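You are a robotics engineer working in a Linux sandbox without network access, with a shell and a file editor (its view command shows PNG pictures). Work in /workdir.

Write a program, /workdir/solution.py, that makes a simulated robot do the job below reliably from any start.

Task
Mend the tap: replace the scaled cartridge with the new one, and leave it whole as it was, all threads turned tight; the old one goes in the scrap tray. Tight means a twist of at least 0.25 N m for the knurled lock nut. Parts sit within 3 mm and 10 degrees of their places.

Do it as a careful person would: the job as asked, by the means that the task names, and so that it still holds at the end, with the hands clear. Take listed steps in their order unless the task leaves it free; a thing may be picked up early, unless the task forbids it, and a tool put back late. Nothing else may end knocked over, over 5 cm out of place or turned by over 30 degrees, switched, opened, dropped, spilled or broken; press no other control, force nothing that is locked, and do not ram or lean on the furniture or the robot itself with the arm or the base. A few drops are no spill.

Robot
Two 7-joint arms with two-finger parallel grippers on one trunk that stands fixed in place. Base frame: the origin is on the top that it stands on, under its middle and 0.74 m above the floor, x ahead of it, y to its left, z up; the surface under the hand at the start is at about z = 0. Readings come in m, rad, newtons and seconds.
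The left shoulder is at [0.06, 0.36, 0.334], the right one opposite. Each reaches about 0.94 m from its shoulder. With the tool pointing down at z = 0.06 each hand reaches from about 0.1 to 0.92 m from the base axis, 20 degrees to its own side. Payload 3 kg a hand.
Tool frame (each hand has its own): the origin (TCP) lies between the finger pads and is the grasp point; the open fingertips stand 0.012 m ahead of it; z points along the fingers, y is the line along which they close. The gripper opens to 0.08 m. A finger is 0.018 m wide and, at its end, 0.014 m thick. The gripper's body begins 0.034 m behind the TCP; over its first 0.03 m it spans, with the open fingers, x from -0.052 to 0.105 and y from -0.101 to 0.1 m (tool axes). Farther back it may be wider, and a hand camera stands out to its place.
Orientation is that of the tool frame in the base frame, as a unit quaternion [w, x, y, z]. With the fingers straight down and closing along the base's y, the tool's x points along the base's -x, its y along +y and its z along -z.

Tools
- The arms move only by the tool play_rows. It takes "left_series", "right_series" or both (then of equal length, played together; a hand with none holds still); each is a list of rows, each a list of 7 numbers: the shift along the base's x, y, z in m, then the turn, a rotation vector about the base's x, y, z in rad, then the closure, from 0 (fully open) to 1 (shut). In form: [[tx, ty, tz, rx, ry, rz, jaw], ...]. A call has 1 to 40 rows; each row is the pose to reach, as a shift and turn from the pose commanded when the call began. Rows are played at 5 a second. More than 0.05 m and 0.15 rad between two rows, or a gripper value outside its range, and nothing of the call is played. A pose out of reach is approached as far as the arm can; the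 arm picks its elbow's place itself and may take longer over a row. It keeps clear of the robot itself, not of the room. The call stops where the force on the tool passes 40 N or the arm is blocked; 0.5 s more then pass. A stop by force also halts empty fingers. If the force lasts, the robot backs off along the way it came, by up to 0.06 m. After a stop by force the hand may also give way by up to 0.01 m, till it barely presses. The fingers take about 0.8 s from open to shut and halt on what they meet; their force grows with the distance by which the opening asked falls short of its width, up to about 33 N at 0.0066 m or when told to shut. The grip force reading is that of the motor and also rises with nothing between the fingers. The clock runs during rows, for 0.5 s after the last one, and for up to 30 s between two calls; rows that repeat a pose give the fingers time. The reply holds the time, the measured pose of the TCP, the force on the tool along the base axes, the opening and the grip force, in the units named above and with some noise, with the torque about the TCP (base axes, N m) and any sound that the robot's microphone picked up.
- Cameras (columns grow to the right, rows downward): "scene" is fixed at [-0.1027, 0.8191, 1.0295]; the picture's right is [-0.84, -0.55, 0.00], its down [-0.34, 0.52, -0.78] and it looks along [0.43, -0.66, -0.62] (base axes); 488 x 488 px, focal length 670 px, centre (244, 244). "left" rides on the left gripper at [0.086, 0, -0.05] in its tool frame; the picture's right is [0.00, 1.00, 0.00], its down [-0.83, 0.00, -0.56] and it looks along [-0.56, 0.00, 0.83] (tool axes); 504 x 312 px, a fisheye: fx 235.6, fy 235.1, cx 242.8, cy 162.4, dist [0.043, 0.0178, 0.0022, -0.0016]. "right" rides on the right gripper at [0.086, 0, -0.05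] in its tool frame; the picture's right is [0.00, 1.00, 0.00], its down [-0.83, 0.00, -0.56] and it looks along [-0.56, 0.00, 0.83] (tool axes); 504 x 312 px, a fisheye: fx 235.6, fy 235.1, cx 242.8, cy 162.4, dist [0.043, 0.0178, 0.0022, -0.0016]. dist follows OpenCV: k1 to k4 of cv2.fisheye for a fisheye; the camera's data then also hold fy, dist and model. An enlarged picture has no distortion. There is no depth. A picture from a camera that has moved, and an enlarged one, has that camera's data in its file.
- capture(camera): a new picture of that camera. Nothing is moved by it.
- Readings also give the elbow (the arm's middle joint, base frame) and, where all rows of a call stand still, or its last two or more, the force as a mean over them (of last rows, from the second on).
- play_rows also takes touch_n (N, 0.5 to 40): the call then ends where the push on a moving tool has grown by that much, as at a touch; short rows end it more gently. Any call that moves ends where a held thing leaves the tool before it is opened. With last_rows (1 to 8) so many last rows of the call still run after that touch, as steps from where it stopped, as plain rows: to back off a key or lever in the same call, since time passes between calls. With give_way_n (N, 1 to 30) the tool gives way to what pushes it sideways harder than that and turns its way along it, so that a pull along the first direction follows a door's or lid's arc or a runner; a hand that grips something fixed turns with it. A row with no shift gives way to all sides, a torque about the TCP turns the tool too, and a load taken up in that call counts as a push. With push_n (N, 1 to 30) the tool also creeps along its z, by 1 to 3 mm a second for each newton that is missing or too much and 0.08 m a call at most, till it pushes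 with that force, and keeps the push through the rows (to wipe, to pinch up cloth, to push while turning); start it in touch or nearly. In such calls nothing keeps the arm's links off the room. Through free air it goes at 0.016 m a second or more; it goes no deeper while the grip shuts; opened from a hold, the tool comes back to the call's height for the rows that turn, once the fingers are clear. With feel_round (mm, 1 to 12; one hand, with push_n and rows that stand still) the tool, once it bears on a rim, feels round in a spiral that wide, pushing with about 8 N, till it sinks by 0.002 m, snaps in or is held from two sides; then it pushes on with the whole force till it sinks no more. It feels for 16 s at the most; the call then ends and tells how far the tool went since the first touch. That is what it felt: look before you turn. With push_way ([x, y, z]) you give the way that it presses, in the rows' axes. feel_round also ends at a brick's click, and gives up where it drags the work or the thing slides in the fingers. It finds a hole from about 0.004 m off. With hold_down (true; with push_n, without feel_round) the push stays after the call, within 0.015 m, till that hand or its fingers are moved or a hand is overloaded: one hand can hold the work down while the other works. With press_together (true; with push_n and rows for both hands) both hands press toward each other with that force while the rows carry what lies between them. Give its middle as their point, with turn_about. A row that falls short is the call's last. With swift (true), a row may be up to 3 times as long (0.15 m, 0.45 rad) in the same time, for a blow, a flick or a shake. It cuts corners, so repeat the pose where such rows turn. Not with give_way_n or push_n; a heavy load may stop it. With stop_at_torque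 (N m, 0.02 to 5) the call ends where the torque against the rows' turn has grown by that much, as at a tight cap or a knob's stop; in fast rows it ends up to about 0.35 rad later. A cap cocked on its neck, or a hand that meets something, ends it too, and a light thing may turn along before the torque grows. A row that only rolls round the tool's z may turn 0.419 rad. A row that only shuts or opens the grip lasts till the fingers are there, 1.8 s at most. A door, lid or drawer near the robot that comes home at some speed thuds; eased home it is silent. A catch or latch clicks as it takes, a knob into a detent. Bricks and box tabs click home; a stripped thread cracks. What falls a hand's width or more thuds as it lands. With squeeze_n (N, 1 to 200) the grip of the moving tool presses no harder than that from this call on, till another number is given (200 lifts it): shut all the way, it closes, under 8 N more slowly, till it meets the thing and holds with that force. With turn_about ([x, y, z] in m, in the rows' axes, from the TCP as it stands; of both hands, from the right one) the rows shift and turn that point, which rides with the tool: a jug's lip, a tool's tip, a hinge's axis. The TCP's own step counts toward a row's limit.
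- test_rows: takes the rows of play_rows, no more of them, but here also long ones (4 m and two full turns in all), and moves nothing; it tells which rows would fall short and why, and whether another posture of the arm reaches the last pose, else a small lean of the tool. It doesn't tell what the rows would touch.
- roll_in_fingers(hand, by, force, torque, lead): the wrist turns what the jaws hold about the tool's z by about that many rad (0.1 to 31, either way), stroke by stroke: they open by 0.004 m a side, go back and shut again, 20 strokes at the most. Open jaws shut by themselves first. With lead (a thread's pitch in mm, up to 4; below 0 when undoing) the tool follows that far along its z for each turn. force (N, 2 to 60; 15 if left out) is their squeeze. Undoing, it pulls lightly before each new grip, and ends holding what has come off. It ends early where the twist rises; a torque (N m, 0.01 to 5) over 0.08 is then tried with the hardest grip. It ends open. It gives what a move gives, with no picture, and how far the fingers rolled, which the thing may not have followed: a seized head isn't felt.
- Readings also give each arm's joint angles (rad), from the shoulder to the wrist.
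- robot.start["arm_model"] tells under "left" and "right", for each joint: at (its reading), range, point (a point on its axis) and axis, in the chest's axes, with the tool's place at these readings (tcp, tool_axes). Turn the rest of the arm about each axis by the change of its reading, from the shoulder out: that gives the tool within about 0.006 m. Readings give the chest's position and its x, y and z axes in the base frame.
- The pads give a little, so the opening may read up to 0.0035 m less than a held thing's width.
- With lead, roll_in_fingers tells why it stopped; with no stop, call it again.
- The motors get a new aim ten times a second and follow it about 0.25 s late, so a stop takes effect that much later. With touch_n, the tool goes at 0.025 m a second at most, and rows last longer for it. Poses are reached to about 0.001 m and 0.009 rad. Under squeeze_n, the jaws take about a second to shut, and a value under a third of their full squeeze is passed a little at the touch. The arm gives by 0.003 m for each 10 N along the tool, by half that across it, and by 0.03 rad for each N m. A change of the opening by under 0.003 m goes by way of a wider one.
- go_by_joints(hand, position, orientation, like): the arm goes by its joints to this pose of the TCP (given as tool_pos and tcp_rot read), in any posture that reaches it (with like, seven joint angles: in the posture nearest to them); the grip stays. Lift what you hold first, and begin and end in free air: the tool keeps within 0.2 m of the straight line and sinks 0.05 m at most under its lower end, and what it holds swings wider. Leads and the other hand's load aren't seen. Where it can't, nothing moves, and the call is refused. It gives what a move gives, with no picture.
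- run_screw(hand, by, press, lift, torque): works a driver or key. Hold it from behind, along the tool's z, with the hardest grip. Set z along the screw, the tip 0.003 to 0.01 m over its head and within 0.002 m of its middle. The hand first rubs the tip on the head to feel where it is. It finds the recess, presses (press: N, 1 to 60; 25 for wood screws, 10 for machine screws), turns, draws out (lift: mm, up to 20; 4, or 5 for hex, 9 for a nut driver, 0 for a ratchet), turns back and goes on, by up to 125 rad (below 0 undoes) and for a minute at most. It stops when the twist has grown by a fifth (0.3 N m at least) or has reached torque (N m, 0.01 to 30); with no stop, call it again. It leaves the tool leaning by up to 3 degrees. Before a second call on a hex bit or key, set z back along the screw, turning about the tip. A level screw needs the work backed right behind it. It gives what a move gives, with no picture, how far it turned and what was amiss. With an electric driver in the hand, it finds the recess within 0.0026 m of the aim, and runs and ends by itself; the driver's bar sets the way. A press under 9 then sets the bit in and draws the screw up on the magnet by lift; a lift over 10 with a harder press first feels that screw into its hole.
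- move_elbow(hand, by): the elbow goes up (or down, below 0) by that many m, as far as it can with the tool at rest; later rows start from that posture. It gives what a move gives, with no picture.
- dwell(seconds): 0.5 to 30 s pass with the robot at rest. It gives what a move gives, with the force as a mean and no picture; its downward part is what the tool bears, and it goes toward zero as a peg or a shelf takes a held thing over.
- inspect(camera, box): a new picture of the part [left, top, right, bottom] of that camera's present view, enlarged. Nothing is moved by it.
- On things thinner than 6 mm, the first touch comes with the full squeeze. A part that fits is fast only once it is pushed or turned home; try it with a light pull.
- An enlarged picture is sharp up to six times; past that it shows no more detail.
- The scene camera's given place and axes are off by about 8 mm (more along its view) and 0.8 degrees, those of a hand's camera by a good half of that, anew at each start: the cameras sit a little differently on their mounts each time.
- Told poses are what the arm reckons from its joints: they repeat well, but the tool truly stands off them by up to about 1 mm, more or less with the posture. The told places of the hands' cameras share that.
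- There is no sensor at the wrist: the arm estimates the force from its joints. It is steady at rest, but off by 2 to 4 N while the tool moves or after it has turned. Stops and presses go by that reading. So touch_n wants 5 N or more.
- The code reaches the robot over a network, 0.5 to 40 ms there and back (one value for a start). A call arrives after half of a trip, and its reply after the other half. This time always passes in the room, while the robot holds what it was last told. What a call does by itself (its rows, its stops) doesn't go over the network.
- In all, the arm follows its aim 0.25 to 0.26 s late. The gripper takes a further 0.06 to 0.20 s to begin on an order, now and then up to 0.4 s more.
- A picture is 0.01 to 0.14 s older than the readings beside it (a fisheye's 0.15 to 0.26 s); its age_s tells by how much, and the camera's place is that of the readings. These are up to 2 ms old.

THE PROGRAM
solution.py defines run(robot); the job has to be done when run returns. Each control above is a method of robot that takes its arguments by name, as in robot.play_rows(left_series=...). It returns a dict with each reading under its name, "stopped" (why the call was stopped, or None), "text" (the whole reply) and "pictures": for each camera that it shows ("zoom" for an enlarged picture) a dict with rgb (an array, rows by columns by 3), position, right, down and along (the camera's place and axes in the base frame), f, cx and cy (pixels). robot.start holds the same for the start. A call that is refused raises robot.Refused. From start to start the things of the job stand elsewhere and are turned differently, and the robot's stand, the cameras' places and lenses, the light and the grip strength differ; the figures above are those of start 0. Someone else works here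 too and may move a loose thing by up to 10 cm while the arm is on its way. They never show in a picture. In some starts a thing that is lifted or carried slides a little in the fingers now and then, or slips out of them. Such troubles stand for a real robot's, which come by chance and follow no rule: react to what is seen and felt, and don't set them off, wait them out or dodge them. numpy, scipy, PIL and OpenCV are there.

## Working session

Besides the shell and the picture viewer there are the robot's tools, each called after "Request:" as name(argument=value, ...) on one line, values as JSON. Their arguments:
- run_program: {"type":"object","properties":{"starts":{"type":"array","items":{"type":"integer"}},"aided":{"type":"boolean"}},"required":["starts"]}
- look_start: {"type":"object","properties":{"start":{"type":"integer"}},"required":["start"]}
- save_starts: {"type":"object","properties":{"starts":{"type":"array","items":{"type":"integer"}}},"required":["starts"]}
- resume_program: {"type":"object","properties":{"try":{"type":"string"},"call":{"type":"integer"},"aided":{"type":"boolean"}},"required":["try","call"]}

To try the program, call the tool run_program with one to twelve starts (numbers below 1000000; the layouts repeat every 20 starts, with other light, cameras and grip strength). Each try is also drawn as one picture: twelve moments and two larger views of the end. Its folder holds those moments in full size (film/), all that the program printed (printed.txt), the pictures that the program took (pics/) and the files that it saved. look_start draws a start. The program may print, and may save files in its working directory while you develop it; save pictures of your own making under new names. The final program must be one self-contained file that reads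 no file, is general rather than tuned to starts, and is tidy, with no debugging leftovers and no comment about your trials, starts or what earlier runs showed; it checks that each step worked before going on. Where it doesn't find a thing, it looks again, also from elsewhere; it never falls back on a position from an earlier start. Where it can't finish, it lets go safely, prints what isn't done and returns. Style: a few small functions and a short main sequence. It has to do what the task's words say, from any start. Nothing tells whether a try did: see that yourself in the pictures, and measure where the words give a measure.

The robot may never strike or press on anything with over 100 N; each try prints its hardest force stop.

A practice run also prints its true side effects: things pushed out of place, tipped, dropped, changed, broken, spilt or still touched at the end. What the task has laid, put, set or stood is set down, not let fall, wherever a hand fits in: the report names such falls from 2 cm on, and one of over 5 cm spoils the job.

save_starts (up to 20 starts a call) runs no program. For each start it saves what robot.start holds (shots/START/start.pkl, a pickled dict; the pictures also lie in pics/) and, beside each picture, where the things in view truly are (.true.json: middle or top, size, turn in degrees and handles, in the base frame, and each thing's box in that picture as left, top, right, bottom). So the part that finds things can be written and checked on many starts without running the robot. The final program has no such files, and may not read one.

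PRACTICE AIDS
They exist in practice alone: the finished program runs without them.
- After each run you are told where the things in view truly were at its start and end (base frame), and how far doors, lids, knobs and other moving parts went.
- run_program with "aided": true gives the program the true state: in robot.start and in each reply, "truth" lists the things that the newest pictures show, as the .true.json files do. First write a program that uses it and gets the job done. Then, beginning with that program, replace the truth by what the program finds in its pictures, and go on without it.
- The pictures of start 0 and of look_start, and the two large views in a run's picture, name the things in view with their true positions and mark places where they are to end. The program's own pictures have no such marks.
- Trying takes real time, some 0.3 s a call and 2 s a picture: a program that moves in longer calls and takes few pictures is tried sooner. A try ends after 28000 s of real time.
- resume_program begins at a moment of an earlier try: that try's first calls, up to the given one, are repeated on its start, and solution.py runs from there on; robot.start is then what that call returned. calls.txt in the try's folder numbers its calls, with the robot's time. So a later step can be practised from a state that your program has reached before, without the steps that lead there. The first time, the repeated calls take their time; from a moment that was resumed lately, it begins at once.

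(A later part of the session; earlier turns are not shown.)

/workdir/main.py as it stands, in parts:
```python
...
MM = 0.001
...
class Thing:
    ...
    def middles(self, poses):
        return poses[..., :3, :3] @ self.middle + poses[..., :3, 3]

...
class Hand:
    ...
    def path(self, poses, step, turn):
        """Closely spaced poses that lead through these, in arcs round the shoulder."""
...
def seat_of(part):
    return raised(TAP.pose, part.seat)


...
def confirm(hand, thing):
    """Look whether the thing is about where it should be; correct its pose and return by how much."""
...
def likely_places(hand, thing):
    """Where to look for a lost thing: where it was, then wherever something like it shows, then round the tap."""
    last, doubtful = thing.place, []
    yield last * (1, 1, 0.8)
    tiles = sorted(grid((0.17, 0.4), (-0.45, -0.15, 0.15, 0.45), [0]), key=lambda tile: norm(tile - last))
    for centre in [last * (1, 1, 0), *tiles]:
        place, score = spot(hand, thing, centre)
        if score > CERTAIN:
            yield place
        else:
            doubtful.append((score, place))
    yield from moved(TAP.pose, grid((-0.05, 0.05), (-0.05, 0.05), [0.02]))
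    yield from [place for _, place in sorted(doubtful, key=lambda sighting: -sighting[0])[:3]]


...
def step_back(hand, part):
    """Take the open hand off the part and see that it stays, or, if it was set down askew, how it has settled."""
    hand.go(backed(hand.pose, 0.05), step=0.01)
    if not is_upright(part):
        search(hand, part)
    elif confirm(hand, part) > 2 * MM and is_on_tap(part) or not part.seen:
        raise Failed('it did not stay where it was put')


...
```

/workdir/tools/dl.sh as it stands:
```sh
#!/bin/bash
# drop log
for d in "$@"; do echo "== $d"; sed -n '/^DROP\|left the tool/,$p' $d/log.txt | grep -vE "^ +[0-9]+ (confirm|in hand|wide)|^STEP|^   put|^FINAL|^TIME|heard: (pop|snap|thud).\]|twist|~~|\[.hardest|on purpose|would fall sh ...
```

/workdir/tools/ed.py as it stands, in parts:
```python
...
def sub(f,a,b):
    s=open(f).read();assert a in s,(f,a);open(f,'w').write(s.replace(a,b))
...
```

View /tmp/m.png

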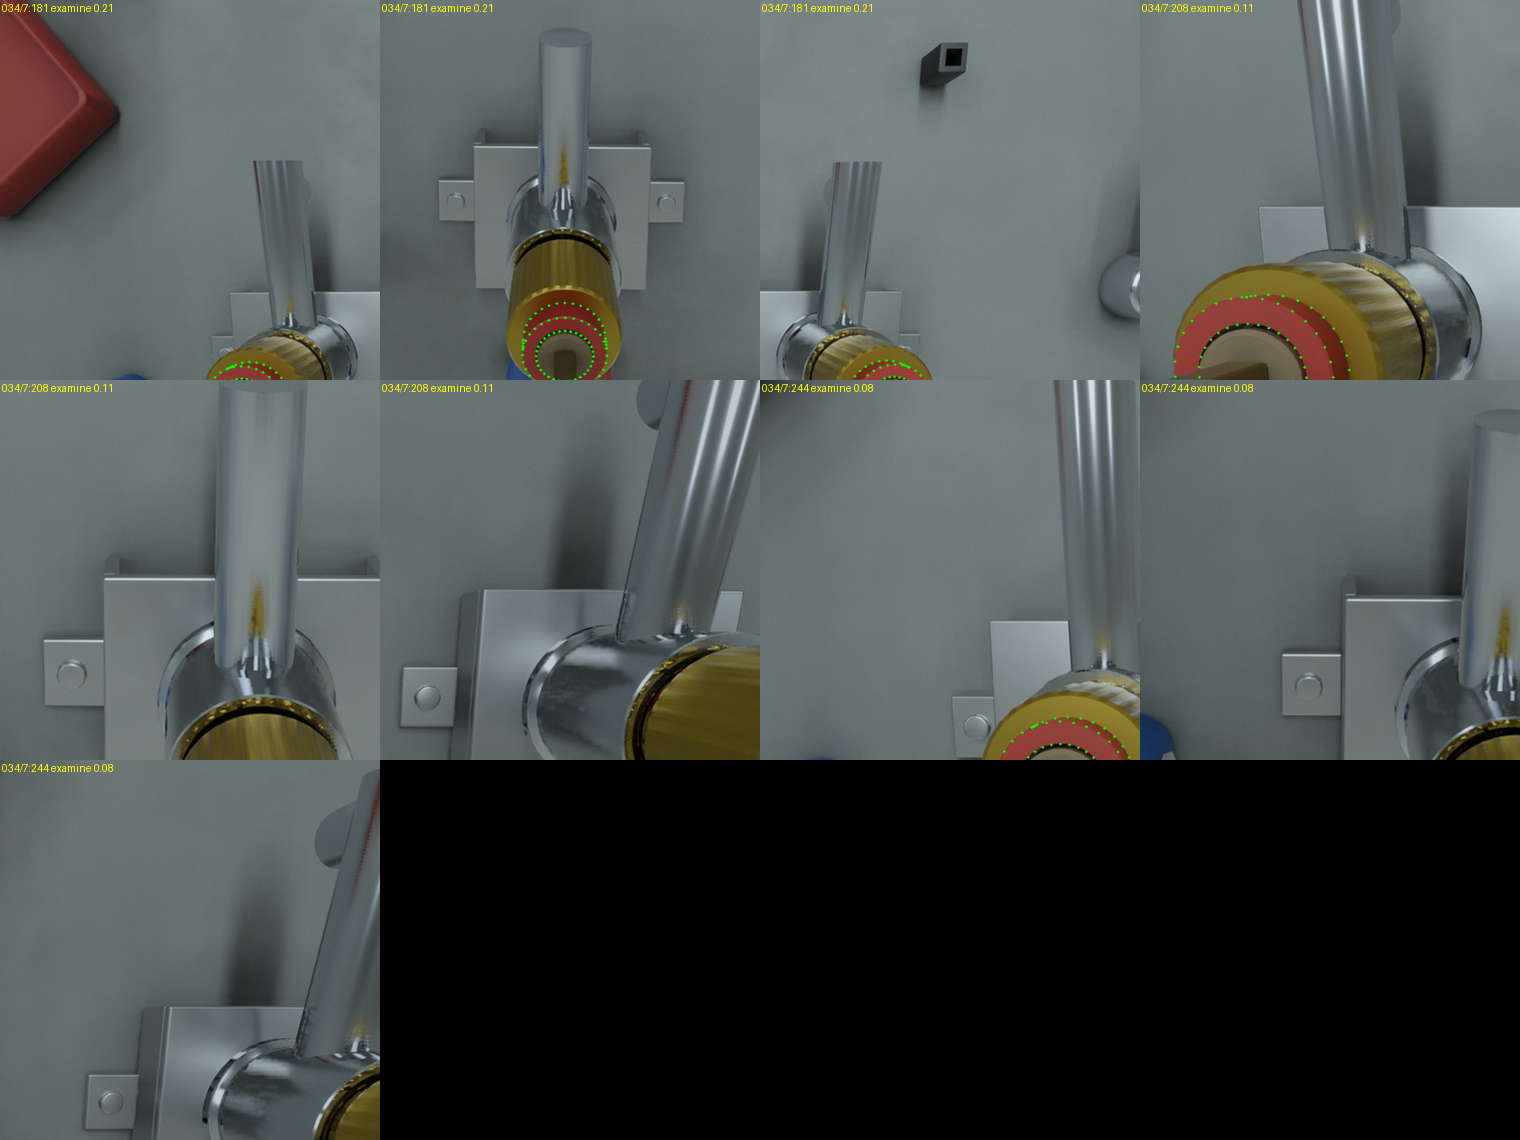

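```bash
cd /workdir && cat tools/ed.py; cat tools/drops.py; cat tools/sol_drops.py; cat dbg.py
```

```text
import os;os.chdir('/workdir')
def sub(f,a,b):
    s=open(f).read();assert a in s,(f,a);open(f,'w').write(s.replace(a,b))
def between(f,a,b,new):
    s=open(f).read();i=s.index(a);j=s.index(b,i) if b else len(s);open(f,'w').write(s[:i]+new+s[j:])
A,B,C,D,E,F=['src/'+x+'.py' for x in('a_model','b_vision','c_hand','d_plan','e_find','f_job')]
"practice: let parts go in mid-carry"
import numpy as np,os,re
def job(M,robot,p_off=0.25,p_on=0.6):
    rng=np.random.default_rng(int(re.search(r'start(\d+)',os.getcwd()+' start%d'%(robot.start['left_tool_pos'][0]*1e4))[1]))
    done=set();travel=M.travel;play=M.Hand.play
    def tr(hand,goal):
        key=hand.load and (hand.load.name,goal[2,3]>.13 and np.linalg.norm((goal-M.TAP.pose)[:2,3])<.05)
        hand.drop=bool(key) and key not in done and rng.random()<(p_on if key[1] else p_off)
        if key: done.add(key)
        travel(hand,goal)
    def pl(hand,path,**o):
        if not getattr(hand,'drop',False): return play(hand,path,**o)
        hand.drop=False;k=int(rng.integers(2,max(3,min(len(path)-1,14))));rows=hand.rows(path[:k+3]);key=list(rows)[0]
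        for r in rows[key][k-1:]: r[6]=1-hand.hold.opening/.08
        print('DROP',hand.load.name,robot.n,path[k][:3,3].round(3))
        hand.reply=robot.play_rows(**rows);hand.grip(0);hand.reply['stopped']='dropped on purpose';return False
    M.travel=tr;M.Hand.play=pl;M.run(robot)
import sys; sys.path[:0]=['/workdir','/workdir/tools']
import dbg,drops
def run(robot): dbg.go(robot,drops.job)
"""dev harness: runs main.py with truth logging; saves every fit's views as fit_NNN.pkl"""
import sys,pickle,numpy as np,time,shutil,importlib.util,os
from spy import logged
def go(robot,fn=None):
    shutil.copy('/workdir/main.py','prog.py');sys.path.insert(0,os.getcwd());import prog as M
    def job(spy):
        init=M.View.__init__
        def vinit(s,picture,pose,white,distance): init(s,picture,pose,white,distance);s.args=(picture,pose,white,distance)
        M.View.__init__=vinit
        def TRUE(t):
            q=spy.T.get(t.name);return q and (q['centre'],q['yaw']+90,q['tilt'])
        def DBG(tag,t,pose,score,views,place=None):
            q=spy.T.get(t.name);mid=M.moved(pose,t.middle);d=(pose-t.pose)[:3,3]*1000
            e='' if not q else 'err %s yaw %.0f tilt %d'%(((mid-q['centre'])*1000).round(1),np.degrees(M.wrap(M.yaw_of(pose)-np.radians(q['yaw']+90*(t is not M.TRAY)),2*np.pi/(t.alike or 1))),q['tilt'])
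            print('  %d %s %s %.2f shift %s yaw %.1f tilt %.1f | %s'%(spy.n,tag,t.name,score,d.round(1),np.degrees(M.wrap(M.yaw_of(pose)-M.yaw_of(t.pose))),np.degrees(M.tilt_of(pose)),e))
            pickle.dump(dict(tag=tag,name=t.name,pose=pose,score=score,views=[v.args for v in views],place=place,truth=dict(spy.T),poses={x.name:x.pose for x in M.THINGS},room=M.ROOM.skin.astype('f4'),read={a:b for a,b in spy.read.items() if a not in('pictures','truth','text','arm_model')}),open('fit_%04d.pkl'%spy.n,'wb'))
        M.DBG,M.TRUE=DBG,TRUE
        (fn or (lambda M,r:M.run(r)))(M,spy)
    logged(job,robot,False)
```

```bash
cd /workdir && python - <<'E'
import sys;sys.path.insert(0,'tools')
from ed import *
sub(E,'''    """Where to look for a lost thing: where it was, then wherever something like it shows, then round the tap."""
    last, doubtful = thing.place, []
    yield last * (1, 1, 0.8)
''','''    """Where to look for a lost thing: where it was, on its seat, wherever something like it shows, round the tap."""
    last, doubtful = thing.place, []
    yield last * (1, 1, 0.8)
    if last[2] > 0.07:
        yield thing.middles(seat_of(thing))
''')
sub(F,"elif confirm(hand, part) > 2 * MM and is_on_tap","elif confirm(hand, part) > 2.5 * MM and is_on_tap")
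E
cat src/*.py > main.py; cp tools/sol_drops.py solution.py
```

```text
(no output)
```

Request:
run_program(starts=[1,7,13,4,10], aided=true)

```text
start 1: the program ran to its end; ended at 1684 s after 1225 calls; force stops 0; side effects: none; picture: runs/035_start1/film.png
truly, at the start (base frame, m): new cartridge middle [0.449, 0.026, 0.037], turned -134.0 degrees; tap lever middle [0.349, 0.15, 0.14], turned -90.0 degrees; dome cover middle [0.375, 0.15, 0.1], turned -90.0 degrees; scrap top [0.284, -0.076, 0.004], turned 127.0 degrees; leaflet middle [0.622, 0.068, 0.133], turned -96.0 degrees; tool box lid middle [0.664, 0.67, 0.167], turned to -0.0 degrees (shut 0.0, open 105.0); scrap tray middle [0.284, -0.076, 0.015], turned 127.0 degrees
truly, at the end (base frame, m): new cartridge middle [0.373, 0.15, 0.102], turned -90.0 degrees; stem adapter middle [0.658, 0.421, 0.008], turned 27.0 degrees; tap lever middle [0.475, -0.28, 0.012], turned -90.0 degrees; dome cover middle [0.375, 0.15, 0.1], turned -120.0 degrees; scaled cartridge middle [0.28, -0.074, 0.041], turned -88.0 degrees; scrap top [0.281, -0.073, 0.004], turned 129.0 degrees; tool box lid middle [0.664, 0.67, 0.167], turned to -0.0 degrees (shut 0.0, open 105.0)
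truly, parts that move: tool box lid turns from 0 (shut) to 105 (open) degrees: -0 at the start, -0 to -0 on the way, -0 at the end

start 7: the program ran to its end; ended at 1358 s after 968 calls; force stops 0; side effects: none; picture: runs/035_start7/film.png
truly, at the start (base frame, m): new cartridge middle [0.352, -0.019, 0.037], turned -163.0 degrees; tap lever middle [0.299, 0.1, 0.14], turned -90.0 degrees; dome cover middle [0.325, 0.1, 0.1], turned -90.0 degrees; scrap top [0.163, -0.084, 0.004], turned 38.0 degrees; leaflet middle [0.566, 0.084, 0.133], turned -78.0 degrees; tool box lid middle [0.614, 0.62, 0.167], turned to -0.0 degrees (shut 0.0, open 105.0)
truly, at the end (base frame, m): new cartridge middle [0.324, 0.1, 0.102], turned -90.0 degrees; tap lever middle [0.299, 0.101, 0.14], turned -90.0 degrees; dome cover middle [0.325, 0.1, 0.1], turned -90.0 degrees; scaled cartridge middle [0.175, -0.06, 0.041], turned -90.0 degrees; scrap top [0.163, -0.084, 0.004], turned 38.0 degrees; tool box lid middle [0.614, 0.62, 0.167], turned to -0.0 degrees (shut 0.0, open 105.0)
truly, parts that move: tool box lid turns from 0 (shut) to 105 (open) degrees: -0 at the start, -0 to -0 on the way, -0 at the end

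start 13: the program ran to its end; ended at 1428 s after 1043 calls; force stops 0; side effects: none; picture: runs/035_start13/film.png
truly, at the start (base frame, m): new cartridge middle [0.17, 0.09, 0.037], turned -61.0 degrees; tap lever middle [0.349, 0.15, 0.14], turned -90.0 degrees; dome cover middle [0.375, 0.15, 0.1], turned -90.0 degrees; scrap top [0.365, -0.15, 0.004], turned -90.0 degrees; tool box lid middle [0.664, 0.67, 0.167], turned to -0.0 degrees (shut 0.0, open 105.0); leaflet middle [0.637, 0.225, 0.133], turned -87.0 degrees; scrap tray middle [0.365, -0.15, 0.015], turned -90.0 degrees; tool box middle [0.665, 0.67, 0.062], turned -87.0 degrees
truly, at the end (base frame, m): new cartridge middle [0.374, 0.15, 0.102], turned -90.0 degrees; tap lever middle [0.349, 0.151, 0.139], turned -90.0 degrees; dome cover middle [0.375, 0.15, 0.1], turned -115.0 degrees; scaled cartridge middle [0.362, -0.149, 0.041], turned -90.0 degrees; scrap top [0.365, -0.15, 0.004], turned -90.0 degrees; tool box lid middle [0.664, 0.67, 0.167], turned to -0.0 degrees (shut 0.0, open 105.0)
truly, parts that move: tool box lid turns from 0 (shut) to 105 (open) degrees: -0 at the start, -0 to -0 on the way, -0 at the end

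start 4: the program ran to its end; ended at 1480 s after 1068 calls; force stops 0; side effects: none; picture: runs/035_start4/film.png
truly, at the start (base frame, m): new cartridge middle [0.249, 0.078, 0.037], turned 5.0 degrees; tap lever middle [0.349, 0.1, 0.14], turned -90.0 degrees; dome cover middle [0.375, 0.1, 0.1], turned -90.0 degrees; scrap top [0.367, -0.142, 0.004], turned 153.0 degrees; tool box lid middle [0.664, 0.62, 0.167], turned to -0.0 degrees (shut 0.0, open 105.0); leaflet middle [0.631, 0.128, 0.133], turned -76.0 degrees; scrap tray middle [0.367, -0.142, 0.015], turned 153.0 degrees; tool box middle [0.665, 0.62, 0.062], turned -87.0 degrees
truly, at the end (base frame, m): new cartridge middle [0.373, 0.1, 0.102], turned -92.0 degrees; tap lever middle [0.348, 0.1, 0.139], turned -90.0 degrees; dome cover middle [0.375, 0.1, 0.1], turned 77.0 degrees; scaled cartridge middle [0.364, -0.143, 0.041], turned -89.0 degrees; scrap top [0.366, -0.143, 0.004], turned 153.0 degrees; tool box lid middle [0.664, 0.62, 0.167], turned to -0.0 degrees (shut 0.0, open 105.0)
truly, parts that move: tool box lid turns from 0 (shut) to 105 (open) degrees: -0 at the start, -0 to -0 on the way, -0 at the end

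start 10: the program ran to its end; ended at 1401 s after 968 calls; force stops 0; side effects: none; picture: runs/035_start10/film.png
truly, at the start (base frame, m): new cartridge middle [0.354, -0.041, 0.037], turned -146.0 degrees; tap lever middle [0.349, 0.15, 0.14], turned -90.0 degrees; dome cover middle [0.375, 0.15, 0.1], turned -90.0 degrees; scrap top [0.365, -0.15, 0.004], turned -90.0 degrees; leaflet middle [0.634, 0.154, 0.133], turned -104.0 degrees; scrap tray middle [0.365, -0.15, 0.015], turned -90.0 degrees
truly, at the end (base frame, m): new cartridge middle [0.373, 0.15, 0.102], turned -90.0 degrees; tap lever middle [0.348, 0.151, 0.139], turned -90.0 degrees; dome cover middle [0.375, 0.15, 0.1], turned -3.0 degrees; scaled cartridge middle [0.364, -0.15, 0.041], turned -90.0 degrees; scrap top [0.365, -0.15, 0.004], turned -90.0 degrees; tool box lid middle [0.664, 0.67, 0.167], turned to -0.0 degrees (shut 0.0, open 105.0)
truly, parts that move: tool box lid turns from 0 (shut) to 105 (open) degrees: -0 at the start, -0 to -0 on the way, -0 at the end
```

```bash
cd /workdir; N=60 tools/dl.sh runs/035_start1 runs/035_start7; for d in runs/035*; do grep -h "^FINAL" $d/log.txt | cut -c1-600; done
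```

```text
== runs/035_start1
DROP dome 141 [.299 .28 .117]
 *142 dome LOST [.298, .281, .026] -9.0 tilt 0
 [.4 .34 .34] 163 examine dome .40 tilt .0 | err [-.5 -.1 -.3] yaw 125 tilt 0
DROP new cartridge 351 [.375 .15 .174]
 *352 new cartridge LOST [.38, .139, .125] -91.0 tilt 2
 [.1 .12 .32] 374 examine new cartridge .32 tilt .4 | err [-.5 -.4 -.7] yaw -1 tilt 0
PLAN new cartridge 65 flats to tilt 0 [ .382 .138 .157 -.037 .006 -.005] [ .375 .15 .134 -. . . ] room 15.0 cost .01
DROP thrust ring 423 [.381 .106 .167]
 *424 thrust ring LOST [.377, .068, .008] -105.0 tilt 11
 *425 thrust ring MOVED [.376, .068, .004] -106.0 tilt 0
 [.16 .09 . ] 448 examine thrust ring .16 tilt .0 | err [-3.6 82.5 98. ] yaw 16 tilt 0
 [.13 .16 . ] 457 examine thrust ring .16 tilt 84.4 | err [-38.9 87. 18. ] yaw -75 tilt 0
 [.61 .28 .51] 469 examine thrust ring .61 tilt .0 | err [-.1 . . ] yaw 11 tilt 0
DROP nut 519 [ .433 -.064 .171]
 *520 nut LOST [.358, -.132, .022] 76.0 tilt 90
 *520 scrap tray MOVED [.281, -.073, .015] 129.0 tilt 0
 [. . .06] 540 examine nut .06 tilt 57.8 | err [22.5 58.7 27.3] yaw -59 tilt 90
 [.09 . . ] 549 examine nut .09 tilt 18.0 | err [ 12.9 279.1 71.5] yaw -166 tilt 90
 [.11 .34 .17] 561 examine nut .34 tilt 9.6 | err [-.7 -.3 .2] yaw -91 tilt 90
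PLAN nut 26 round to tilt 0 [ .365 -.138 .028 3.038 -.515 -.299] [ .496 -.436 .025 2.357 1.047 . ] room 5.5 cost 2.77
 *666 nut LOST [.375, .15, .093] -2.0 tilt 0
 *673 nut LOST [.375, .15, .093] -9.0 tilt 0
DROP ring 699 [.237 .073 .161]
 *700 ring LOST [.223, .064, .005] -9.0 tilt 0
 [.37 .32 .32] 719 examine ring .37 tilt .0 | err [-.8 -.4 -.6] yaw 25 tilt 0
 [.56 .28 .47] 728 examine ring .56 tilt .0 | err [-.9 -. -.6] yaw -5 tilt 0
DROP dome 774 [.325 .243 .183]
 *775 dome LOST [.326, .246, .026] -125.0 tilt 0
 [.38 .31 .31] 796 examine dome .38 tilt .0 | err [ .1 -.3 -.3] yaw -155 tilt 0
 [.38 .32 .32] 805 examine dome .38 tilt .0 | err [ . -. -.3] yaw 30 tilt 0
DROP adapter 853 [.329 .154 .172]
 !! 854 ['heard: thud, thud']
 *854 adapter LOST [.642, .417, .014] 167.0 tilt 64
 *855 adapter MOVED [.658, .421, .008] 27.0 tilt 90
 [.08 .14 . ] 871 examine adapter .14 tilt 95.3 | err [-239.9 -243.4 2.4] yaw -28 tilt 90
 [.09 .16 . ] 880 examine adapter .16 tilt 72.6 | err [-235.6 -24.3 4.2] yaw 40 tilt 90
 [.07 .12 .13] 892 examine adapter .13 tilt 89.3 | err [-246.2 -263. 34.4] yaw -16 tilt 90
 [.07 .16 .16] 904 examine adapter .16 tilt 83.8 | err [-225. -277.1 1.6] yaw 3 tilt 90
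 [.15 .21 .25] 922 examine adapter .25 tilt 85.3 | err [-101. 88.7 4.2] yaw -23 tilt 90
 [.16 .19 .22] 931 examine adapter .22 tilt 93.9 | err [-107.8 94.8 36.5] yaw 19 tilt 90
 [.07 .12 .13] 943 examine adapter .13 tilt 9.6 | err [-311.9 -51.1 7.1] yaw -27 tilt 90
 [.11 .25 .17] 955 examine adapter .25 tilt 76.9 | err [-543.6 -86.4 2.9] yaw 39 tilt 90
 [.11 .27 .2 ] 964 examine adapter .27 tilt 68.3 | err [-552.2 -99.3 4.6] yaw 30 tilt 90
adapter: there is no way to grip it
 [.12 .26 .28] 979 examine adapter .28 tilt 72.0 | err [-602.3 -147.3 4.1] yaw -44 tilt 90
 [.06 .12 .28] 988 examine adapter .28 tilt 64.5 | err [-57.7 -154.4 5.3] yaw -5 tilt 90
adapter: there is no way to grip it
 [.05 .26 .26] 1003 examine adapter .26 tilt 68.7 | err [-589.1 -136.3 4.9] yaw 39 tilt 90
 [.12 .28 .22] 1015 examine adapter .28 tilt 74.0 | err [-544.9 -89.1 3.5] yaw 37 tilt 90
adapter: there is no way to grip it
 [.1 .26 .21] 1030 examine adapter .26 tilt 75.0 | err [-544.6 -86. 3.5] yaw 39 tilt 90
 [.11 .25 .18] 1042 examine adapter .25 tilt 75.6 | err [-543.4 -84.3 2.4] yaw 37 tilt 90
 [.12 .26 .19] 1054 examine adapter .26 tilt 78.3 | err [-542.1 -82.5 2.5] yaw 41 tilt 90
 [.11 .25 .18] 1063 examine adapter .25 tilt 72.6 | err [-545.9 -93.2 3.7] yaw -15 tilt 90
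 [.06 .16 .18] 1075 examine adapter .18 tilt 84.6 | err [-314.4 -286.7 25.4] yaw -10 tilt 90
 [.08 .16 .11] 1087 examine adapter .16 tilt 95.8 | err [-128.2 -53.8 2.9] yaw 16 tilt 90
 [.07 .13 . ] 1099 examine adapter .13 tilt 71.7 | err [-225.2 -267.4 4.7] yaw -21 tilt 90
 [.04 .08 .08] 1111 examine adapter .08 tilt 85.6 | err [-367.3 -563.1 3.1] yaw -44 tilt 90
 [.09 .15 .1 ] 1126 examine adapter .15 tilt 9.5 | err [ -479.9 -1029.4 5.5] yaw 23 tilt 90
 [.09 .17 .12] 1138 examine adapter .17 tilt 91.5 | err [ -345.3 -1042.6 .8] yaw -17 tilt 90
== runs/035_start7
DROP ring 167 [.328 .121 .165]
 *168 ring LOST [.326, .1, .114] -78.0 tilt 0
 [.29 . .25] 187 examine ring .29 tilt .0 | err [-1.2 .3 .4] yaw -12 tilt 0
 [.49 . .45] 196 examine ring .49 tilt .0 | err [-.8 .1 .4] yaw -12 tilt 0
 *211 ring LOST [.342, .301, .005] -69.0 tilt 0
ring: it is no longer in the fingers
 !! 214 ['stopped in row 1 (right hand): the held thing left the tool; the commanded pose is now the measured one']
 [.55 .36 .59] 230 examine ring .59 tilt 1.2 | err [-.6 . -.2] yaw -176 tilt 0
DROP thrust ring 329 [.378 .022 .163]
 *330 thrust ring LOST [.376, .028, .004] -9.0 tilt 0
 [.4 .25 .36] 351 examine thrust ring .40 tilt .0 | err [-1.2 -.8 . ] yaw -180 tilt 0
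 [.51 .26 .43] 360 examine thrust ring .51 tilt .0 | err [-.9 -.6 . ] yaw -105 tilt 0
DROP thrust ring 454 [.359 .053 .163]
 *455 thrust ring LOST [.459, -.19, .006] .0 tilt 175
 *456 thrust ring MOVED [.458, -.187, .004] 1.0 tilt 180
 [.13 .14 . ] 476 examine thrust ring .14 tilt 88.7 | err [-63.7 264.9 11. ] yaw 89 tilt 180
 [.13 .15 . ] 485 examine thrust ring .15 tilt 72.9 | err [-176.2 29.9 11.4] yaw -76 tilt 180
 [.06 .08 .14] 497 examine thrust ring .14 tilt 66.1 | err [-202.2 294.6 23.5] yaw 105 tilt 180
 [. . .] 509 examine thrust ring .00 tilt .0 | err [-176.6 44.3 . ] yaw -46 tilt 180
 [.04 . . ] 521 examine thrust ring .04 tilt .0 | err [-164.1 444.3 . ] yaw -151 tilt 180
 [.58 .33 .49] 533 examine thrust ring .58 tilt .0 | err [-.9 -.4 . ] yaw 79 tilt 180
DROP nut 583 [ .481 -.22 .157]
 *584 nut LOST [.479, -.214, .017] -88.0 tilt 0
 [.54 .47 .47] 604 examine nut .54 tilt .0 | err [-1. -.4 -.5] yaw 98 tilt 0
 [.49 .41 .41] 613 examine nut .49 tilt .0 | err [-1.2 -.4 -.5] yaw 93 tilt 0
 *692 nut LOST [.325, .1, .093] 164.0 tilt 0
 !! 697 ['fingers rolled: 3.002', 'strokes: 3']
PLAN ring 4.5 round to tilt 0 [ .341 .299 .014 -.093 -.027 -.011] [.324 .1 .124 2.619 . . ] room 1.9 cost .94
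DROP ring 737 [.34 .236 .163]
 *738 ring LOST [.34, .235, .005] -2.0 tilt 0
 [.65 .36 .55] 757 examine ring .65 tilt .0 | err [-.9 -.9 -.6] yaw -165 tilt 0
 [.59 .31 .52] 766 examine ring .59 tilt .0 | err [-.5 -.8 -.6] yaw 15 tilt 0
DROP dome 808 [.271 .221 .165]
 *809 dome LOST [.26, .24, .026] -9.0 tilt 0
 [.44 .37 .37] 827 examine dome .44 tilt .0 | err [-.3 -.3 -.3] yaw -125 tilt 0
 [.44 .39 .39] 836 examine dome .44 tilt .0 | err [-.4 -.2 -.3] yaw 0 tilt 0
DROP adapter 882 [.186 .137 .164]
 *883 adapter LOST [.185, .136, .011] -9.0 tilt 0
 [.36 .21 .35] 900 examine adapter .36 tilt .0 | err [-1.1 -.2 -.1] yaw 0 tilt 0
 [.56 .35 .5 ] 909 examine adapter .56 tilt .0 | err [-.7 -.1 -.1] yaw 0 tilt 0
 !! 929 ['the right tool went since the first touch: [-.0007, -.0009, .0001]', 'stopped in row 5 (right hand): it sank and bears again,
FINAL {'new cartridge': ([0.373, 0.15, 0.102], -90.0, 0), 'tap lever': ([0.475, -0.28, 0.012], -90.0, 0), 'dome cover': ([0.375, 0.15, 0.1], -120.0, 0), 'leaflet': ([0.622, 0.068, 0.133], -96.0, 0), 'scrap tray': ([0.281, -0.073, 0.015], 129.0, 0), 'heat limit ring': ([0.375, 0.15, 0.114], -85.0, 0), 'stem adapter': ([0.658, 0.421, 0.008], 27.0, 90), 'scaled cartridge': ([0.28, -0.074, 0.041], -88.0, 0), 'knurled lock nut': ([0.375, 0.15, 0.093], -9.0, 0), 'thrust ring': ([0.374, 0.15, 0.102], -101.0, 0)}
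FINAL {'new cartridge': ([0.373, 0.15, 0.102], -90.0, 0), 'tap lever': ([0.348, 0.151, 0.139], -90.0, 4), 'dome cover': ([0.375, 0.15, 0.1], -3.0, 0), 'leaflet': ([0.636, 0.154, 0.133], -103.0, 0), 'scrap tray': ([0.365, -0.15, 0.015], -90.0, 0), 'heat limit ring': ([0.375, 0.15, 0.114], -1.0, 0), 'stem adapter': ([0.375, 0.151, 0.132], 0.0, 0), 'scaled cartridge': ([0.364, -0.15, 0.041], -90.0, 0), 'knurled lock nut': ([0.375, 0.15, 0.093], -70.0, 0), 'thrust ring': ([0.375, 0.15, 0.102], -90.0, 0)}
FINAL {'new cartridge': ([0.374, 0.15, 0.102], -90.0, 0), 'tap lever': ([0.349, 0.151, 0.139], -90.0, 4), 'dome cover': ([0.375, 0.15, 0.1], -115.0, 0), 'leaflet': ([0.637, 0.225, 0.133], -87.0, 0), 'scrap tray': ([0.365, -0.15, 0.015], -90.0, 0), 'heat limit ring': ([0.375, 0.15, 0.114], -115.0, 0), 'stem adapter': ([0.376, 0.15, 0.132], 180.0, 0), 'scaled cartridge': ([0.362, -0.149, 0.041], -90.0, 0), 'knurled lock nut': ([0.375, 0.15, 0.093], 170.0, 0), 'thrust ring': ([0.375, 0.15, 0.102], -90.0, 0)}
FINAL {'new cartridge': ([0.373, 0.1, 0.102], -92.0, 0), 'tap lever': ([0.348, 0.1, 0.139], -90.0, 4), 'dome cover': ([0.375, 0.1, 0.1], 77.0, 0), 'leaflet': ([0.631, 0.128, 0.133], -76.0, 0), 'scrap tray': ([0.366, -0.143, 0.015], 153.0, 0), 'heat limit ring': ([0.374, 0.1, 0.114], 161.0, 0), 'stem adapter': ([0.375, 0.1, 0.132], 180.0, 0), 'scaled cartridge': ([0.364, -0.143, 0.041], -89.0, 0), 'knurled lock nut': ([0.375, 0.1, 0.093], -106.0, 0), 'thrust ring': ([0.375, 0.1, 0.102], -44.0, 0)}
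FINAL {'new cartridge': ([0.324, 0.1, 0.102], -90.0, 0), 'tap lever': ([0.299, 0.101, 0.14], -90.0, 1), 'dome cover': ([0.325, 0.1, 0.1], -90.0, 0), 'leaflet': ([0.566, 0.084, 0.133], -78.0, 0), 'scrap tray': ([0.163, -0.084, 0.015], 38.0, 0), 'heat limit ring': ([0.325, 0.1, 0.114], -74.0, 0), 'stem adapter': ([0.325, 0.1, 0.132], 90.0, 0), 'scaled cartridge': ([0.175, -0.06, 0.041], -90.0, 0), 'knurled lock nut': ([0.325, 0.1, 0.093], 159.0, 0), 'thrust ring': ([0.326, 0.1, 0.102], -169.0, 180)}
```

```bash
cd /workdir && N=60 tools/dl.sh runs/035_start13 runs/035_start4 runs/035_start10
```

```text
== runs/035_start13
DROP nut 257 [.3 .28 .114]
 *258 nut LOST [.311, .265, .017] -87.0 tilt 0
 [.53 .49 .48] 281 examine nut .53 tilt .0 | err [ 1.4 -.2 -.5] yaw -68 tilt 0
DROP scaled cartridge 337 [ .378 -.111 .161]
 *338 scaled cartridge LOST [.375, -.111, .041] -89.0 tilt 0
 [.36 .24 .4 ] 360 examine scaled cartridge .40 tilt .2 | err [ .7 .8 -.1] yaw -1 tilt 0
 [.28 .19 .38] 369 examine scaled cartridge .38 tilt .3 | err [ .5 .7 -.8] yaw -1 tilt 0
PLAN scaled cartridge 65 flats to tilt 0 [ .377 -.11 .072 .005 -.005 .001] [ .365 -.149 .073 . . . ] room 15.0 cost .01
DROP nut 490 [.321 .252 .181]
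 *491 nut LOST [.385, .347, .024] -1.0 tilt 98
 *492 nut MOVED [.389, .356, .022] -12.0 tilt 90
 [.08 . . ] 514 examine nut .08 tilt 18.0 | err [ -21.3 -206.7 71.5] yaw -78 tilt 90
 [.1 . . ] 523 examine nut .10 tilt 18.0 | err [ -17.3 -21.1 71.5] yaw -78 tilt 90
 [.14 .46 .14] 535 examine nut .46 tilt 9.1 | err [ .8 -.5 .9] yaw 90 tilt 90
PLAN nut 26 round to tilt 35 [ .388 .345 .028 1.366 -.177 .01 ] [.129 .117 .037 .318 .793 . ] room 15.0 cost 2.79
 *557 nut LOST [.146, .122, .017] -86.0 tilt 0
 [.55 .5 .5 ] 567 examine nut .55 tilt .0 | err [ .7 .5 -.5] yaw 86 tilt 0
 *646 nut LOST [.375, .15, .093] 17.0 tilt 0
DROP ring 685 [.457 .039 .165]
 *686 ring LOST [.454, .047, .005] -9.0 tilt 0
 [.57 .33 .47] 708 examine ring .57 tilt .0 | err [ 1.2 -.4 -.6] yaw -45 tilt 0
 [.56 .29 .47] 717 examine ring .56 tilt .0 | err [ 1.1 -.3 -.6] yaw 25 tilt 0
DROP dome 768 [.299 .02 .18 ]
 *769 dome LOST [.299, .02, .026] -9.0 tilt 0
 [.44 .37 .37] 787 examine dome .44 tilt .0 | err [ 1.2 .9 -.3] yaw 160 tilt 0
 [.43 .36 .36] 796 examine dome .43 tilt .0 | err [ 1.2 .6 -.3] yaw 25 tilt 0
DROP adapter 839 [.398 .113 .171]
 *840 adapter LOST [.506, .127, .01] -79.0 tilt 92
 [.08 .16 . ] 857 examine adapter .16 tilt 104.0 | err [-84.5 -3.1 4.7] yaw -10 tilt 90
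 [.11 .17 .18] 866 examine adapter .18 tilt 104.5 | err [-85.1 -3.6 4.1] yaw -9 tilt 90
 [.17 .37 .27] 878 examine adapter .37 tilt 9.5 | err [ 1. -.1 -.3] yaw -1 tilt 90
PLAN adapter 14 flats to tilt 90 [ .506 .126 .016 .13 .166 -.042] [ .208 .018 .015 .137 .175 -. ] room 9.0 cost 1.41
 [.21 .45 .22] 912 examine adapter .45 tilt 89.8 | err [-.1 .2 -.5] yaw 0 tilt 90
PLAN adapter 14 flats to tilt 22 [ .202 .018 .015 .149 -.171 -.01 ] [ .219 .02 .023 -.376 1.011 . ] room 6.9 cost 3.70
 *934 adapter LOST [.222, .018, .011] -111.0 tilt 0
 [.48 .28 .41] 944 examine adapter .48 tilt .0 | err [ .7 . -.1] yaw 1 tilt 0
 !! 964 ['the right tool went since the first touch: [.0007, -.0008, -.0167]', 'stopped in row 5 (right hand): it sank and bears again,
DROP lever 988 [ .517 -.207 .164]
 *989 lever LOST [.491, -.212, .012] -9.0 tilt 0
 [.51 .43 .43] 1005 examine lever .51 tilt .0 | err [. .2 .3] yaw 1 tilt 0
 [.46 .41 .42] 1014 examine lever .46 tilt .0 | err [ .6 -.1 .3] yaw -0 tilt 0
 *1036 lever LOST [.349, .151, .139] -9.0 tilt 4
== runs/035_start4
 !! 140 ['stopped in row 5 (right hand): the held thing left the tool; the commanded pose is now the measured one']
 *140 ring MOVED [.375, .101, .114] -8.0 tilt 0
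 *140 dome LOST [.369, .113, .126] -14.0 tilt 30
dome: stopped in row 5 (right hand): the held thing left the tool; the commanded pose is now the measured one
 [.14 .14 .39] 157 examine dome .39 tilt 3.6 | err [-.5 -.3 -.1] yaw -161 tilt 30
PLAN dome 33 round to tilt 0 [.367 .116 .135 2.006 .01 .027] [ .501 -.321 .036 2.084 -.524 . ] room 9.5 cost .43
DROP ring 202 [.245 .151 .161]
 *203 ring LOST [.248, .15, .005] -78.0 tilt 0
 [.64 .39 .54] 222 examine ring .64 tilt .0 | err [ .2 -.2 -.6] yaw -92 tilt 0
 [.6 .32 .52] 231 examine ring .60 tilt .0 | err [ .3 -.3 -.6] yaw -122 tilt 0
DROP scaled cartridge 363 [ .382 -.081 .162]
 *364 scaled cartridge LOST [.381, -.077, .037] -9.0 tilt 0
 [.44 .23 .37] 386 examine scaled cartridge .44 tilt .0 | err [-.8 .1 -.7] yaw 0 tilt 0
 [.45 .33 .38] 395 examine scaled cartridge .45 tilt .0 | err [-.5 .1 -.7] yaw -0 tilt 0
DROP thrust ring 474 [.2 .001 .16 ]
 *475 thrust ring LOST [.201, .001, .004] -68.0 tilt 0
 [.49 .26 .41] 496 examine thrust ring .49 tilt .0 | err [-.4 .3 . ] yaw -177 tilt 0
 [.6 .3 .52] 505 examine thrust ring .60 tilt .0 | err [-.6 .1 . ] yaw -47 tilt 0
DROP nut 551 [.28 .118 .177]
 *552 nut LOST [.115, .222, .026] 45.0 tilt 144
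 *553 nut MOVED [.122, .221, .017] 4.0 tilt 180
 [.1 .04 . ] 572 examine nut .10 tilt .0 | err [ 248.3 -12.9 76.5] yaw -130 tilt 180
 [.09 . . ] 581 examine nut .09 tilt 18.0 | err [ 248. -116.3 81. ] yaw -130 tilt 180
 [.41 .37 .37] 599 examine nut .41 tilt 18.0 | err [-.1 -.8 -.5] yaw 5 tilt 180
PLAN nut 10 round to tilt 90 [ .121 .218 .027 1.309 -.524 -. ] [ .195 -.019 .024 -.262 1.048 -. ] room 13.1 cost 12.49
 !! 614 ['right : row 39 (row 39: the arm would meet the other arm; short by .003 m and .0 rad)']
 !! 615 ['right : row 1 (row 1: the arm would meet the other arm; short by .003 m and .0 rad)']
 !! 616 ['right : row 1 (row 1: the arm would meet the other arm; short by .003 m and .0 rad)']
 !! 617 ['right : row 1 (row 1: the arm would meet the other arm; short by .003 m and .0 rad)']
 !! 618 ['right : row 1 (row 1: the arm would meet the other arm; short by .015 m and .0 rad)']
 *626 nut LOST [.186, -.012, .022] -105.0 tilt 90
 [.11 .4 .13] 636 examine nut .40 tilt 89.7 | err [-. . .1] yaw 90 tilt 90
PLAN nut 26 round to tilt 35 [ .175 -.009 .027 2.877 .344 .003] [ .192 -.012 .037 2.358 -.618 -. ] room 12.0 cost 2.93
 *658 nut LOST [.204, -.031, .017] 164.0 tilt 0
 [.53 .49 .49] 668 examine nut .53 tilt .0 | err [-. -.1 -.5] yaw -14 tilt 0
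 *671 nut MOVED [.219, -.009, .017] 164.0 tilt 2
 *672 nut MOVED [.25, .036, .017] 167.0 tilt 0
nut: it is not where it was
 [.28 .1 .35] 691 examine nut .35 tilt .8 | err [-.8 .2 . ] yaw 53 tilt 0
 [.52 .49 .49] 700 examine nut .52 tilt .0 | err [-.3 .2 -.5] yaw 3 tilt 0
 !! 779 ['fingers rolled: 3.002', 'strokes: 4']
 *779 nut LOST [.375, .1, .093] -102.0 tilt 0
DROP ring 819 [.249 .15 .093]
 *820 ring LOST [.249, .151, .005] -79.0 tilt 0
 [.65 .35 .55] 839 examine ring .65 tilt .0 | err [-.3 -.1 -.6] yaw -136 tilt 0
 [.56 .31 .51] 848 examine ring .56 tilt .0 | err [-.1 -.1 -.6] yaw 109 tilt 0
DROP adapter 928 [.404 .067 .171]
 *929 adapter LOST [.506, -.041, .008] -141.0 tilt 90
 [.12 .17 .18] 946 examine adapter .18 tilt 9.0 | err [-138.4 138.9 124.1] yaw -38 tilt 90
 [.09 .15 .17] 955 examine adapter .17 tilt 75.1 | err [-16.8 132.7 49.7] yaw 43 tilt 90
 [.05 .1 . ] 967 examine adapter .10 tilt 74.6 | err [-207.2 139.6 4.3] yaw 33 tilt 90
 [.18 .46 .2 ] 979 examine adapter .46 tilt 9.1 | err [-.5 -.3 -.6] yaw 43 tilt 90
PLAN adapter 14 flats to tilt 22 [ .503 -.038 .016 -.899 -.525 .002] [ .203 -.02 .02 -.135 .662 -. ] room .2 cost 5.50
 *1001 adapter LOST [.204, -.02, .011] -98.0 tilt 0
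 [.47 .31 .44] 1011 examine adapter .47 tilt .0 | err [-.3 -.3 -.1] yaw 1 tilt 0
 *1061 lever LOST [.348, .1, .139] -9.0 tilt 4
== runs/035_start10
DROP adapter 108 [.18 .14 .135]
 *109 adapter LOST [.174, .137, .011] -89.0 tilt 0
 [.54 .32 .46] 126 examine adapter .54 tilt .0 | err [-.3 -.1 -.1] yaw 0 tilt 0
 [.55 .32 .48] 135 examine adapter .55 tilt .0 | err [-.1 -.1 -.1] yaw 0 tilt 0
DROP dome 155 [.3 .28 .117]
 *156 dome LOST [.301, .286, .026] -9.0 tilt 0
 [.49 .41 .41] 174 examine dome .49 tilt .0 | err [ .2 .1 -.3] yaw -165 tilt 0
DROP nut 269 [.441 .056 .178]
 *270 nut LOST [.496, .099, .02] -3.0 tilt 173
 *271 nut MOVED [.494, .101, .017] -3.0 tilt 180
 [.03 .08 .07] 290 examine nut .08 tilt 109.9 | err [ 6.2 -29.6 8.9] yaw 124 tilt 180
 [.11 . . ] 299 examine nut .11 tilt 18.0 | err [-123.3 45.2 81. ] yaw -60 tilt 180
 [.45 .38 .38] 311 examine nut .45 tilt 18.0 | err [-.6 -.4 -.5] yaw 10 tilt 180
 *342 thrust ring LOST [.3, .023, .004] -9.0 tilt 0
PLAN nut 10 round to tilt 90 [ .491 .101 .027 .175 -.524 . ] [ .496 -.324 .024 .698 1.048 -. ] room 2.0 cost 13.40
 *476 nut LOST [.49, -.333, .022] -51.0 tilt 90
 *477 nut MOVED [.494, -.336, .021] -45.0 tilt 90
 [.14 .45 .17] 486 examine nut .45 tilt 89.7 | err [-.3 .3 1.1] yaw -90 tilt 90
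PLAN nut 26 round to tilt 0 [ .485 -.344 .026 .784 -.518 .002] [ .5 -.316 .029 1.564 1.047 . ] room 14.1 cost 1.95
DROP nut 527 [ .516 -.227 .166]
 *528 nut LOST [.514, -.237, .017] -65.0 tilt 0
 [.54 .46 .45] 548 examine nut .54 tilt .0 | err [-.1 .2 -.5] yaw 60 tilt 0
 [.48 .44 .43] 557 examine nut .48 tilt .0 | err [ .1 .3 -.5] yaw -30 tilt 0
 *636 nut LOST [.375, .15, .093] -66.0 tilt 0
DROP ring 669 [ .47 -.013 .165]
 *670 ring LOST [.473, -.015, .005] -9.0 tilt 0
 [.54 .33 .45] 689 examine ring .54 tilt .0 | err [ .1 -.1 -.6] yaw -50 tilt 0
 [.61 .31 .53] 698 examine ring .61 tilt .0 | err [-.3 -.5 -.6] yaw -90 tilt 0
 *736 dome MOVED [.3, .3, .026] -9.0 tilt 0
 *737 dome MOVED [.291, .364, .026] -93.0 tilt 0
dome: it is not where it was
 [.07 .07 .15] 755 examine dome .15 tilt 177.7 | err [-.6 .3 .2] yaw 99 tilt 0
 [.44 .37 .38] 767 examine dome .44 tilt .0 | err [-.4 .6 -.3] yaw -87 tilt 0
DROP lever 838 [.3 .096 .169]
 *839 lever LOST [.43, -.062, .013] -112.0 tilt 179
 [.14 . .14] 855 examine lever .14 tilt 18.0 | err [-107.4 213.9 .3] yaw 20 tilt 180
 [. . .] 864 examine lever .00 tilt 18.0 | err [-5.5 234.4 .3] yaw 111 tilt 180
 [.5 .45 .45] 876 examine lever .50 tilt 18.0 | err [-.3 -.2 .3] yaw -180 tilt 180
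PLAN lever 11 round to tilt 90 [ .403 -.05 .016 1.996 .698 -. ] [ .492 -.381 .059 3.305 -.873 -. ] room 8.3 cost 12.88
 *900 lever LOST [.481, -.348, .016] -78.0 tilt 90
 [.14 .3 .15] 910 examine lever .30 tilt 91.5 | err [.2 .1 .8] yaw -90 tilt 90
PLAN lever 11 round to tilt 38 [ .491 -.373 .024 .194 -.199 .132] [ .499 -.38 .021 .213 .734 . ] room 15.0 cost 3.46
 *931 lever LOST [.47, -.37, .012] -105.0 tilt 0
 [.48 .4 .4 ] 941 examine lever .48 tilt .0 | err [.4 .6 .3] yaw -0 tilt 0
 *961 lever LOST [.348, .151, .139] -9.0 tilt 4
```

```bash
cd /workdir; grep -h "MOVED" runs/0[23]*/log.txt | sed -E 's/^ *\*\* [0-9]+ [0-9.]+ //; s/ MOVED.*//' | sort | uniq -c; grep "tray MOVED\|leaflet MOVED" runs/0*/log.txt | cut -c1-170; grep -n "heard" runs/035_start10/log.txt | cut -c1-100; grep -n "tap lever" runs/035_start10/log.txt | head -5 | cut -c1-160; cat runs/035_start1/printed.txt | tail -3; tail -8 runs/035_start1/log.txt | cut -c1-200
```

```text
     10 dome cover
      6 heat limit ring
     21 knurled lock nut
      1 leaflet
     10 new cartridge
      4 scaled cartridge
      3 scrap tray
      5 stem adapter
      4 tap lever
      7 thrust ring
runs/025_start15/log.txt:   ** 142 237.8 scrap tray MOVED [0.269, -0.325, 0.015] -70.0 -> [0.266, -0.327, 0.015] -68.0 tilt 0
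runs/025_start15/log.txt:   ** 289 432.2 scrap tray MOVED [0.266, -0.327, 0.015] -68.0 -> [0.266, -0.334, 0.015] -70.0 tilt 0
runs/025_start5/log.txt:   ** 45 172.9 leaflet MOVED [0.501, 0.046, 0.133] -105.0 -> [0.508, 0.038, 0.133] -103.0 tilt 0
runs/035_start1/log.txt:   ** 520 712.3 scrap tray MOVED [0.284, -0.076, 0.015] 127.0 -> [0.281, -0.073, 0.015] 129.0 tilt 0
18:   !! 109 ['heard: thud']
34:   !! 154 ['heard: pop']
67:   !! 270 ['heard: thud']
165:   !! 528 ['heard: thud']
206:   !! 670 ['heard: thud']
244:   !! 787 ['heard: snap']
2:STEP take_off tap lever 46 74.8
5:PLAN tap lever 11 round to tilt 0 [ 0.375  0.15   0.143 -0.001  0.     0.   ] [ 0.22   0.02   0.014 -0.001  0.     0.   ] room 7.5 cost 0.02
6:  69 confirm tap lever 0.36 shift [-0.8  0.1  0. ] yaw -0.0 tilt 0.0 | err [-1.3  0.3  0.7] yaw -0 tilt 3
7:  81 in hand tap lever 0.44 shift [ 2.8 -0.1 -0.2] yaw 0.4 tilt 3.7 | err [ 1.5  0.  -1. ] yaw 0 tilt 3
8:   ~~ 82 136.1 tap lever in hand [25.8 -0.4  3.5  0.3  3. ] -> [25.8 -0.5  3.6  0.4  0. ] at [0.194, 0.02, 0.021]
  1200 wide stem adapter 0.26 shift [ 7.8 38.6 -1.3] yaw -60.1 tilt 90.0 | err [-538.4  -53.6   -0.6] yaw -21 tilt 90
  1203 wide stem adapter 0.30 shift [ 6.3 49.2  1.7] yaw 41.3 tilt 90.0 | err [-539.4  -45.1    2.4] yaw -10 tilt 90
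   kinds [0.12 0.26 0.21]  1212 examine stem adapter 0.26 shift [ 1.2 -0.5 -0.2] yaw -46.2 tilt 76.7 | err [-543.6  -86.7    3. ] yaw -7 tilt 90
   kinds [0.12 0.28 0.21]  1221 examine stem adapter 0.28 shift [-11.5 -21.5  -0.2] yaw 113.6 tilt 67.4 | err [-554.1 -105.5    4.6] yaw -27 tilt 90
stem adapter: there is no way to grip it
Stopped: gave up on the stem adapter. Not done: put_on stem adapter, put_on tap lever
TIME 1932 {'play_rows': (578, 1006), 'dwell': (255, 186), 'inspect': (350, 394), 'test_rows': (40, 48), 'roll_in_fingers': (2, 31)}
FINAL {'new cartridge': ([0.373, 0.15, 0.102], -90.0, 0), 'tap lever': ([0.475, -0.28, 0.012], -90.0, 0), 'dome cover': ([0.375, 0.15, 0.1], -120.0, 0), 'leaflet': ([0.622, 0.068, 0.133], -96.0, 0), '
```

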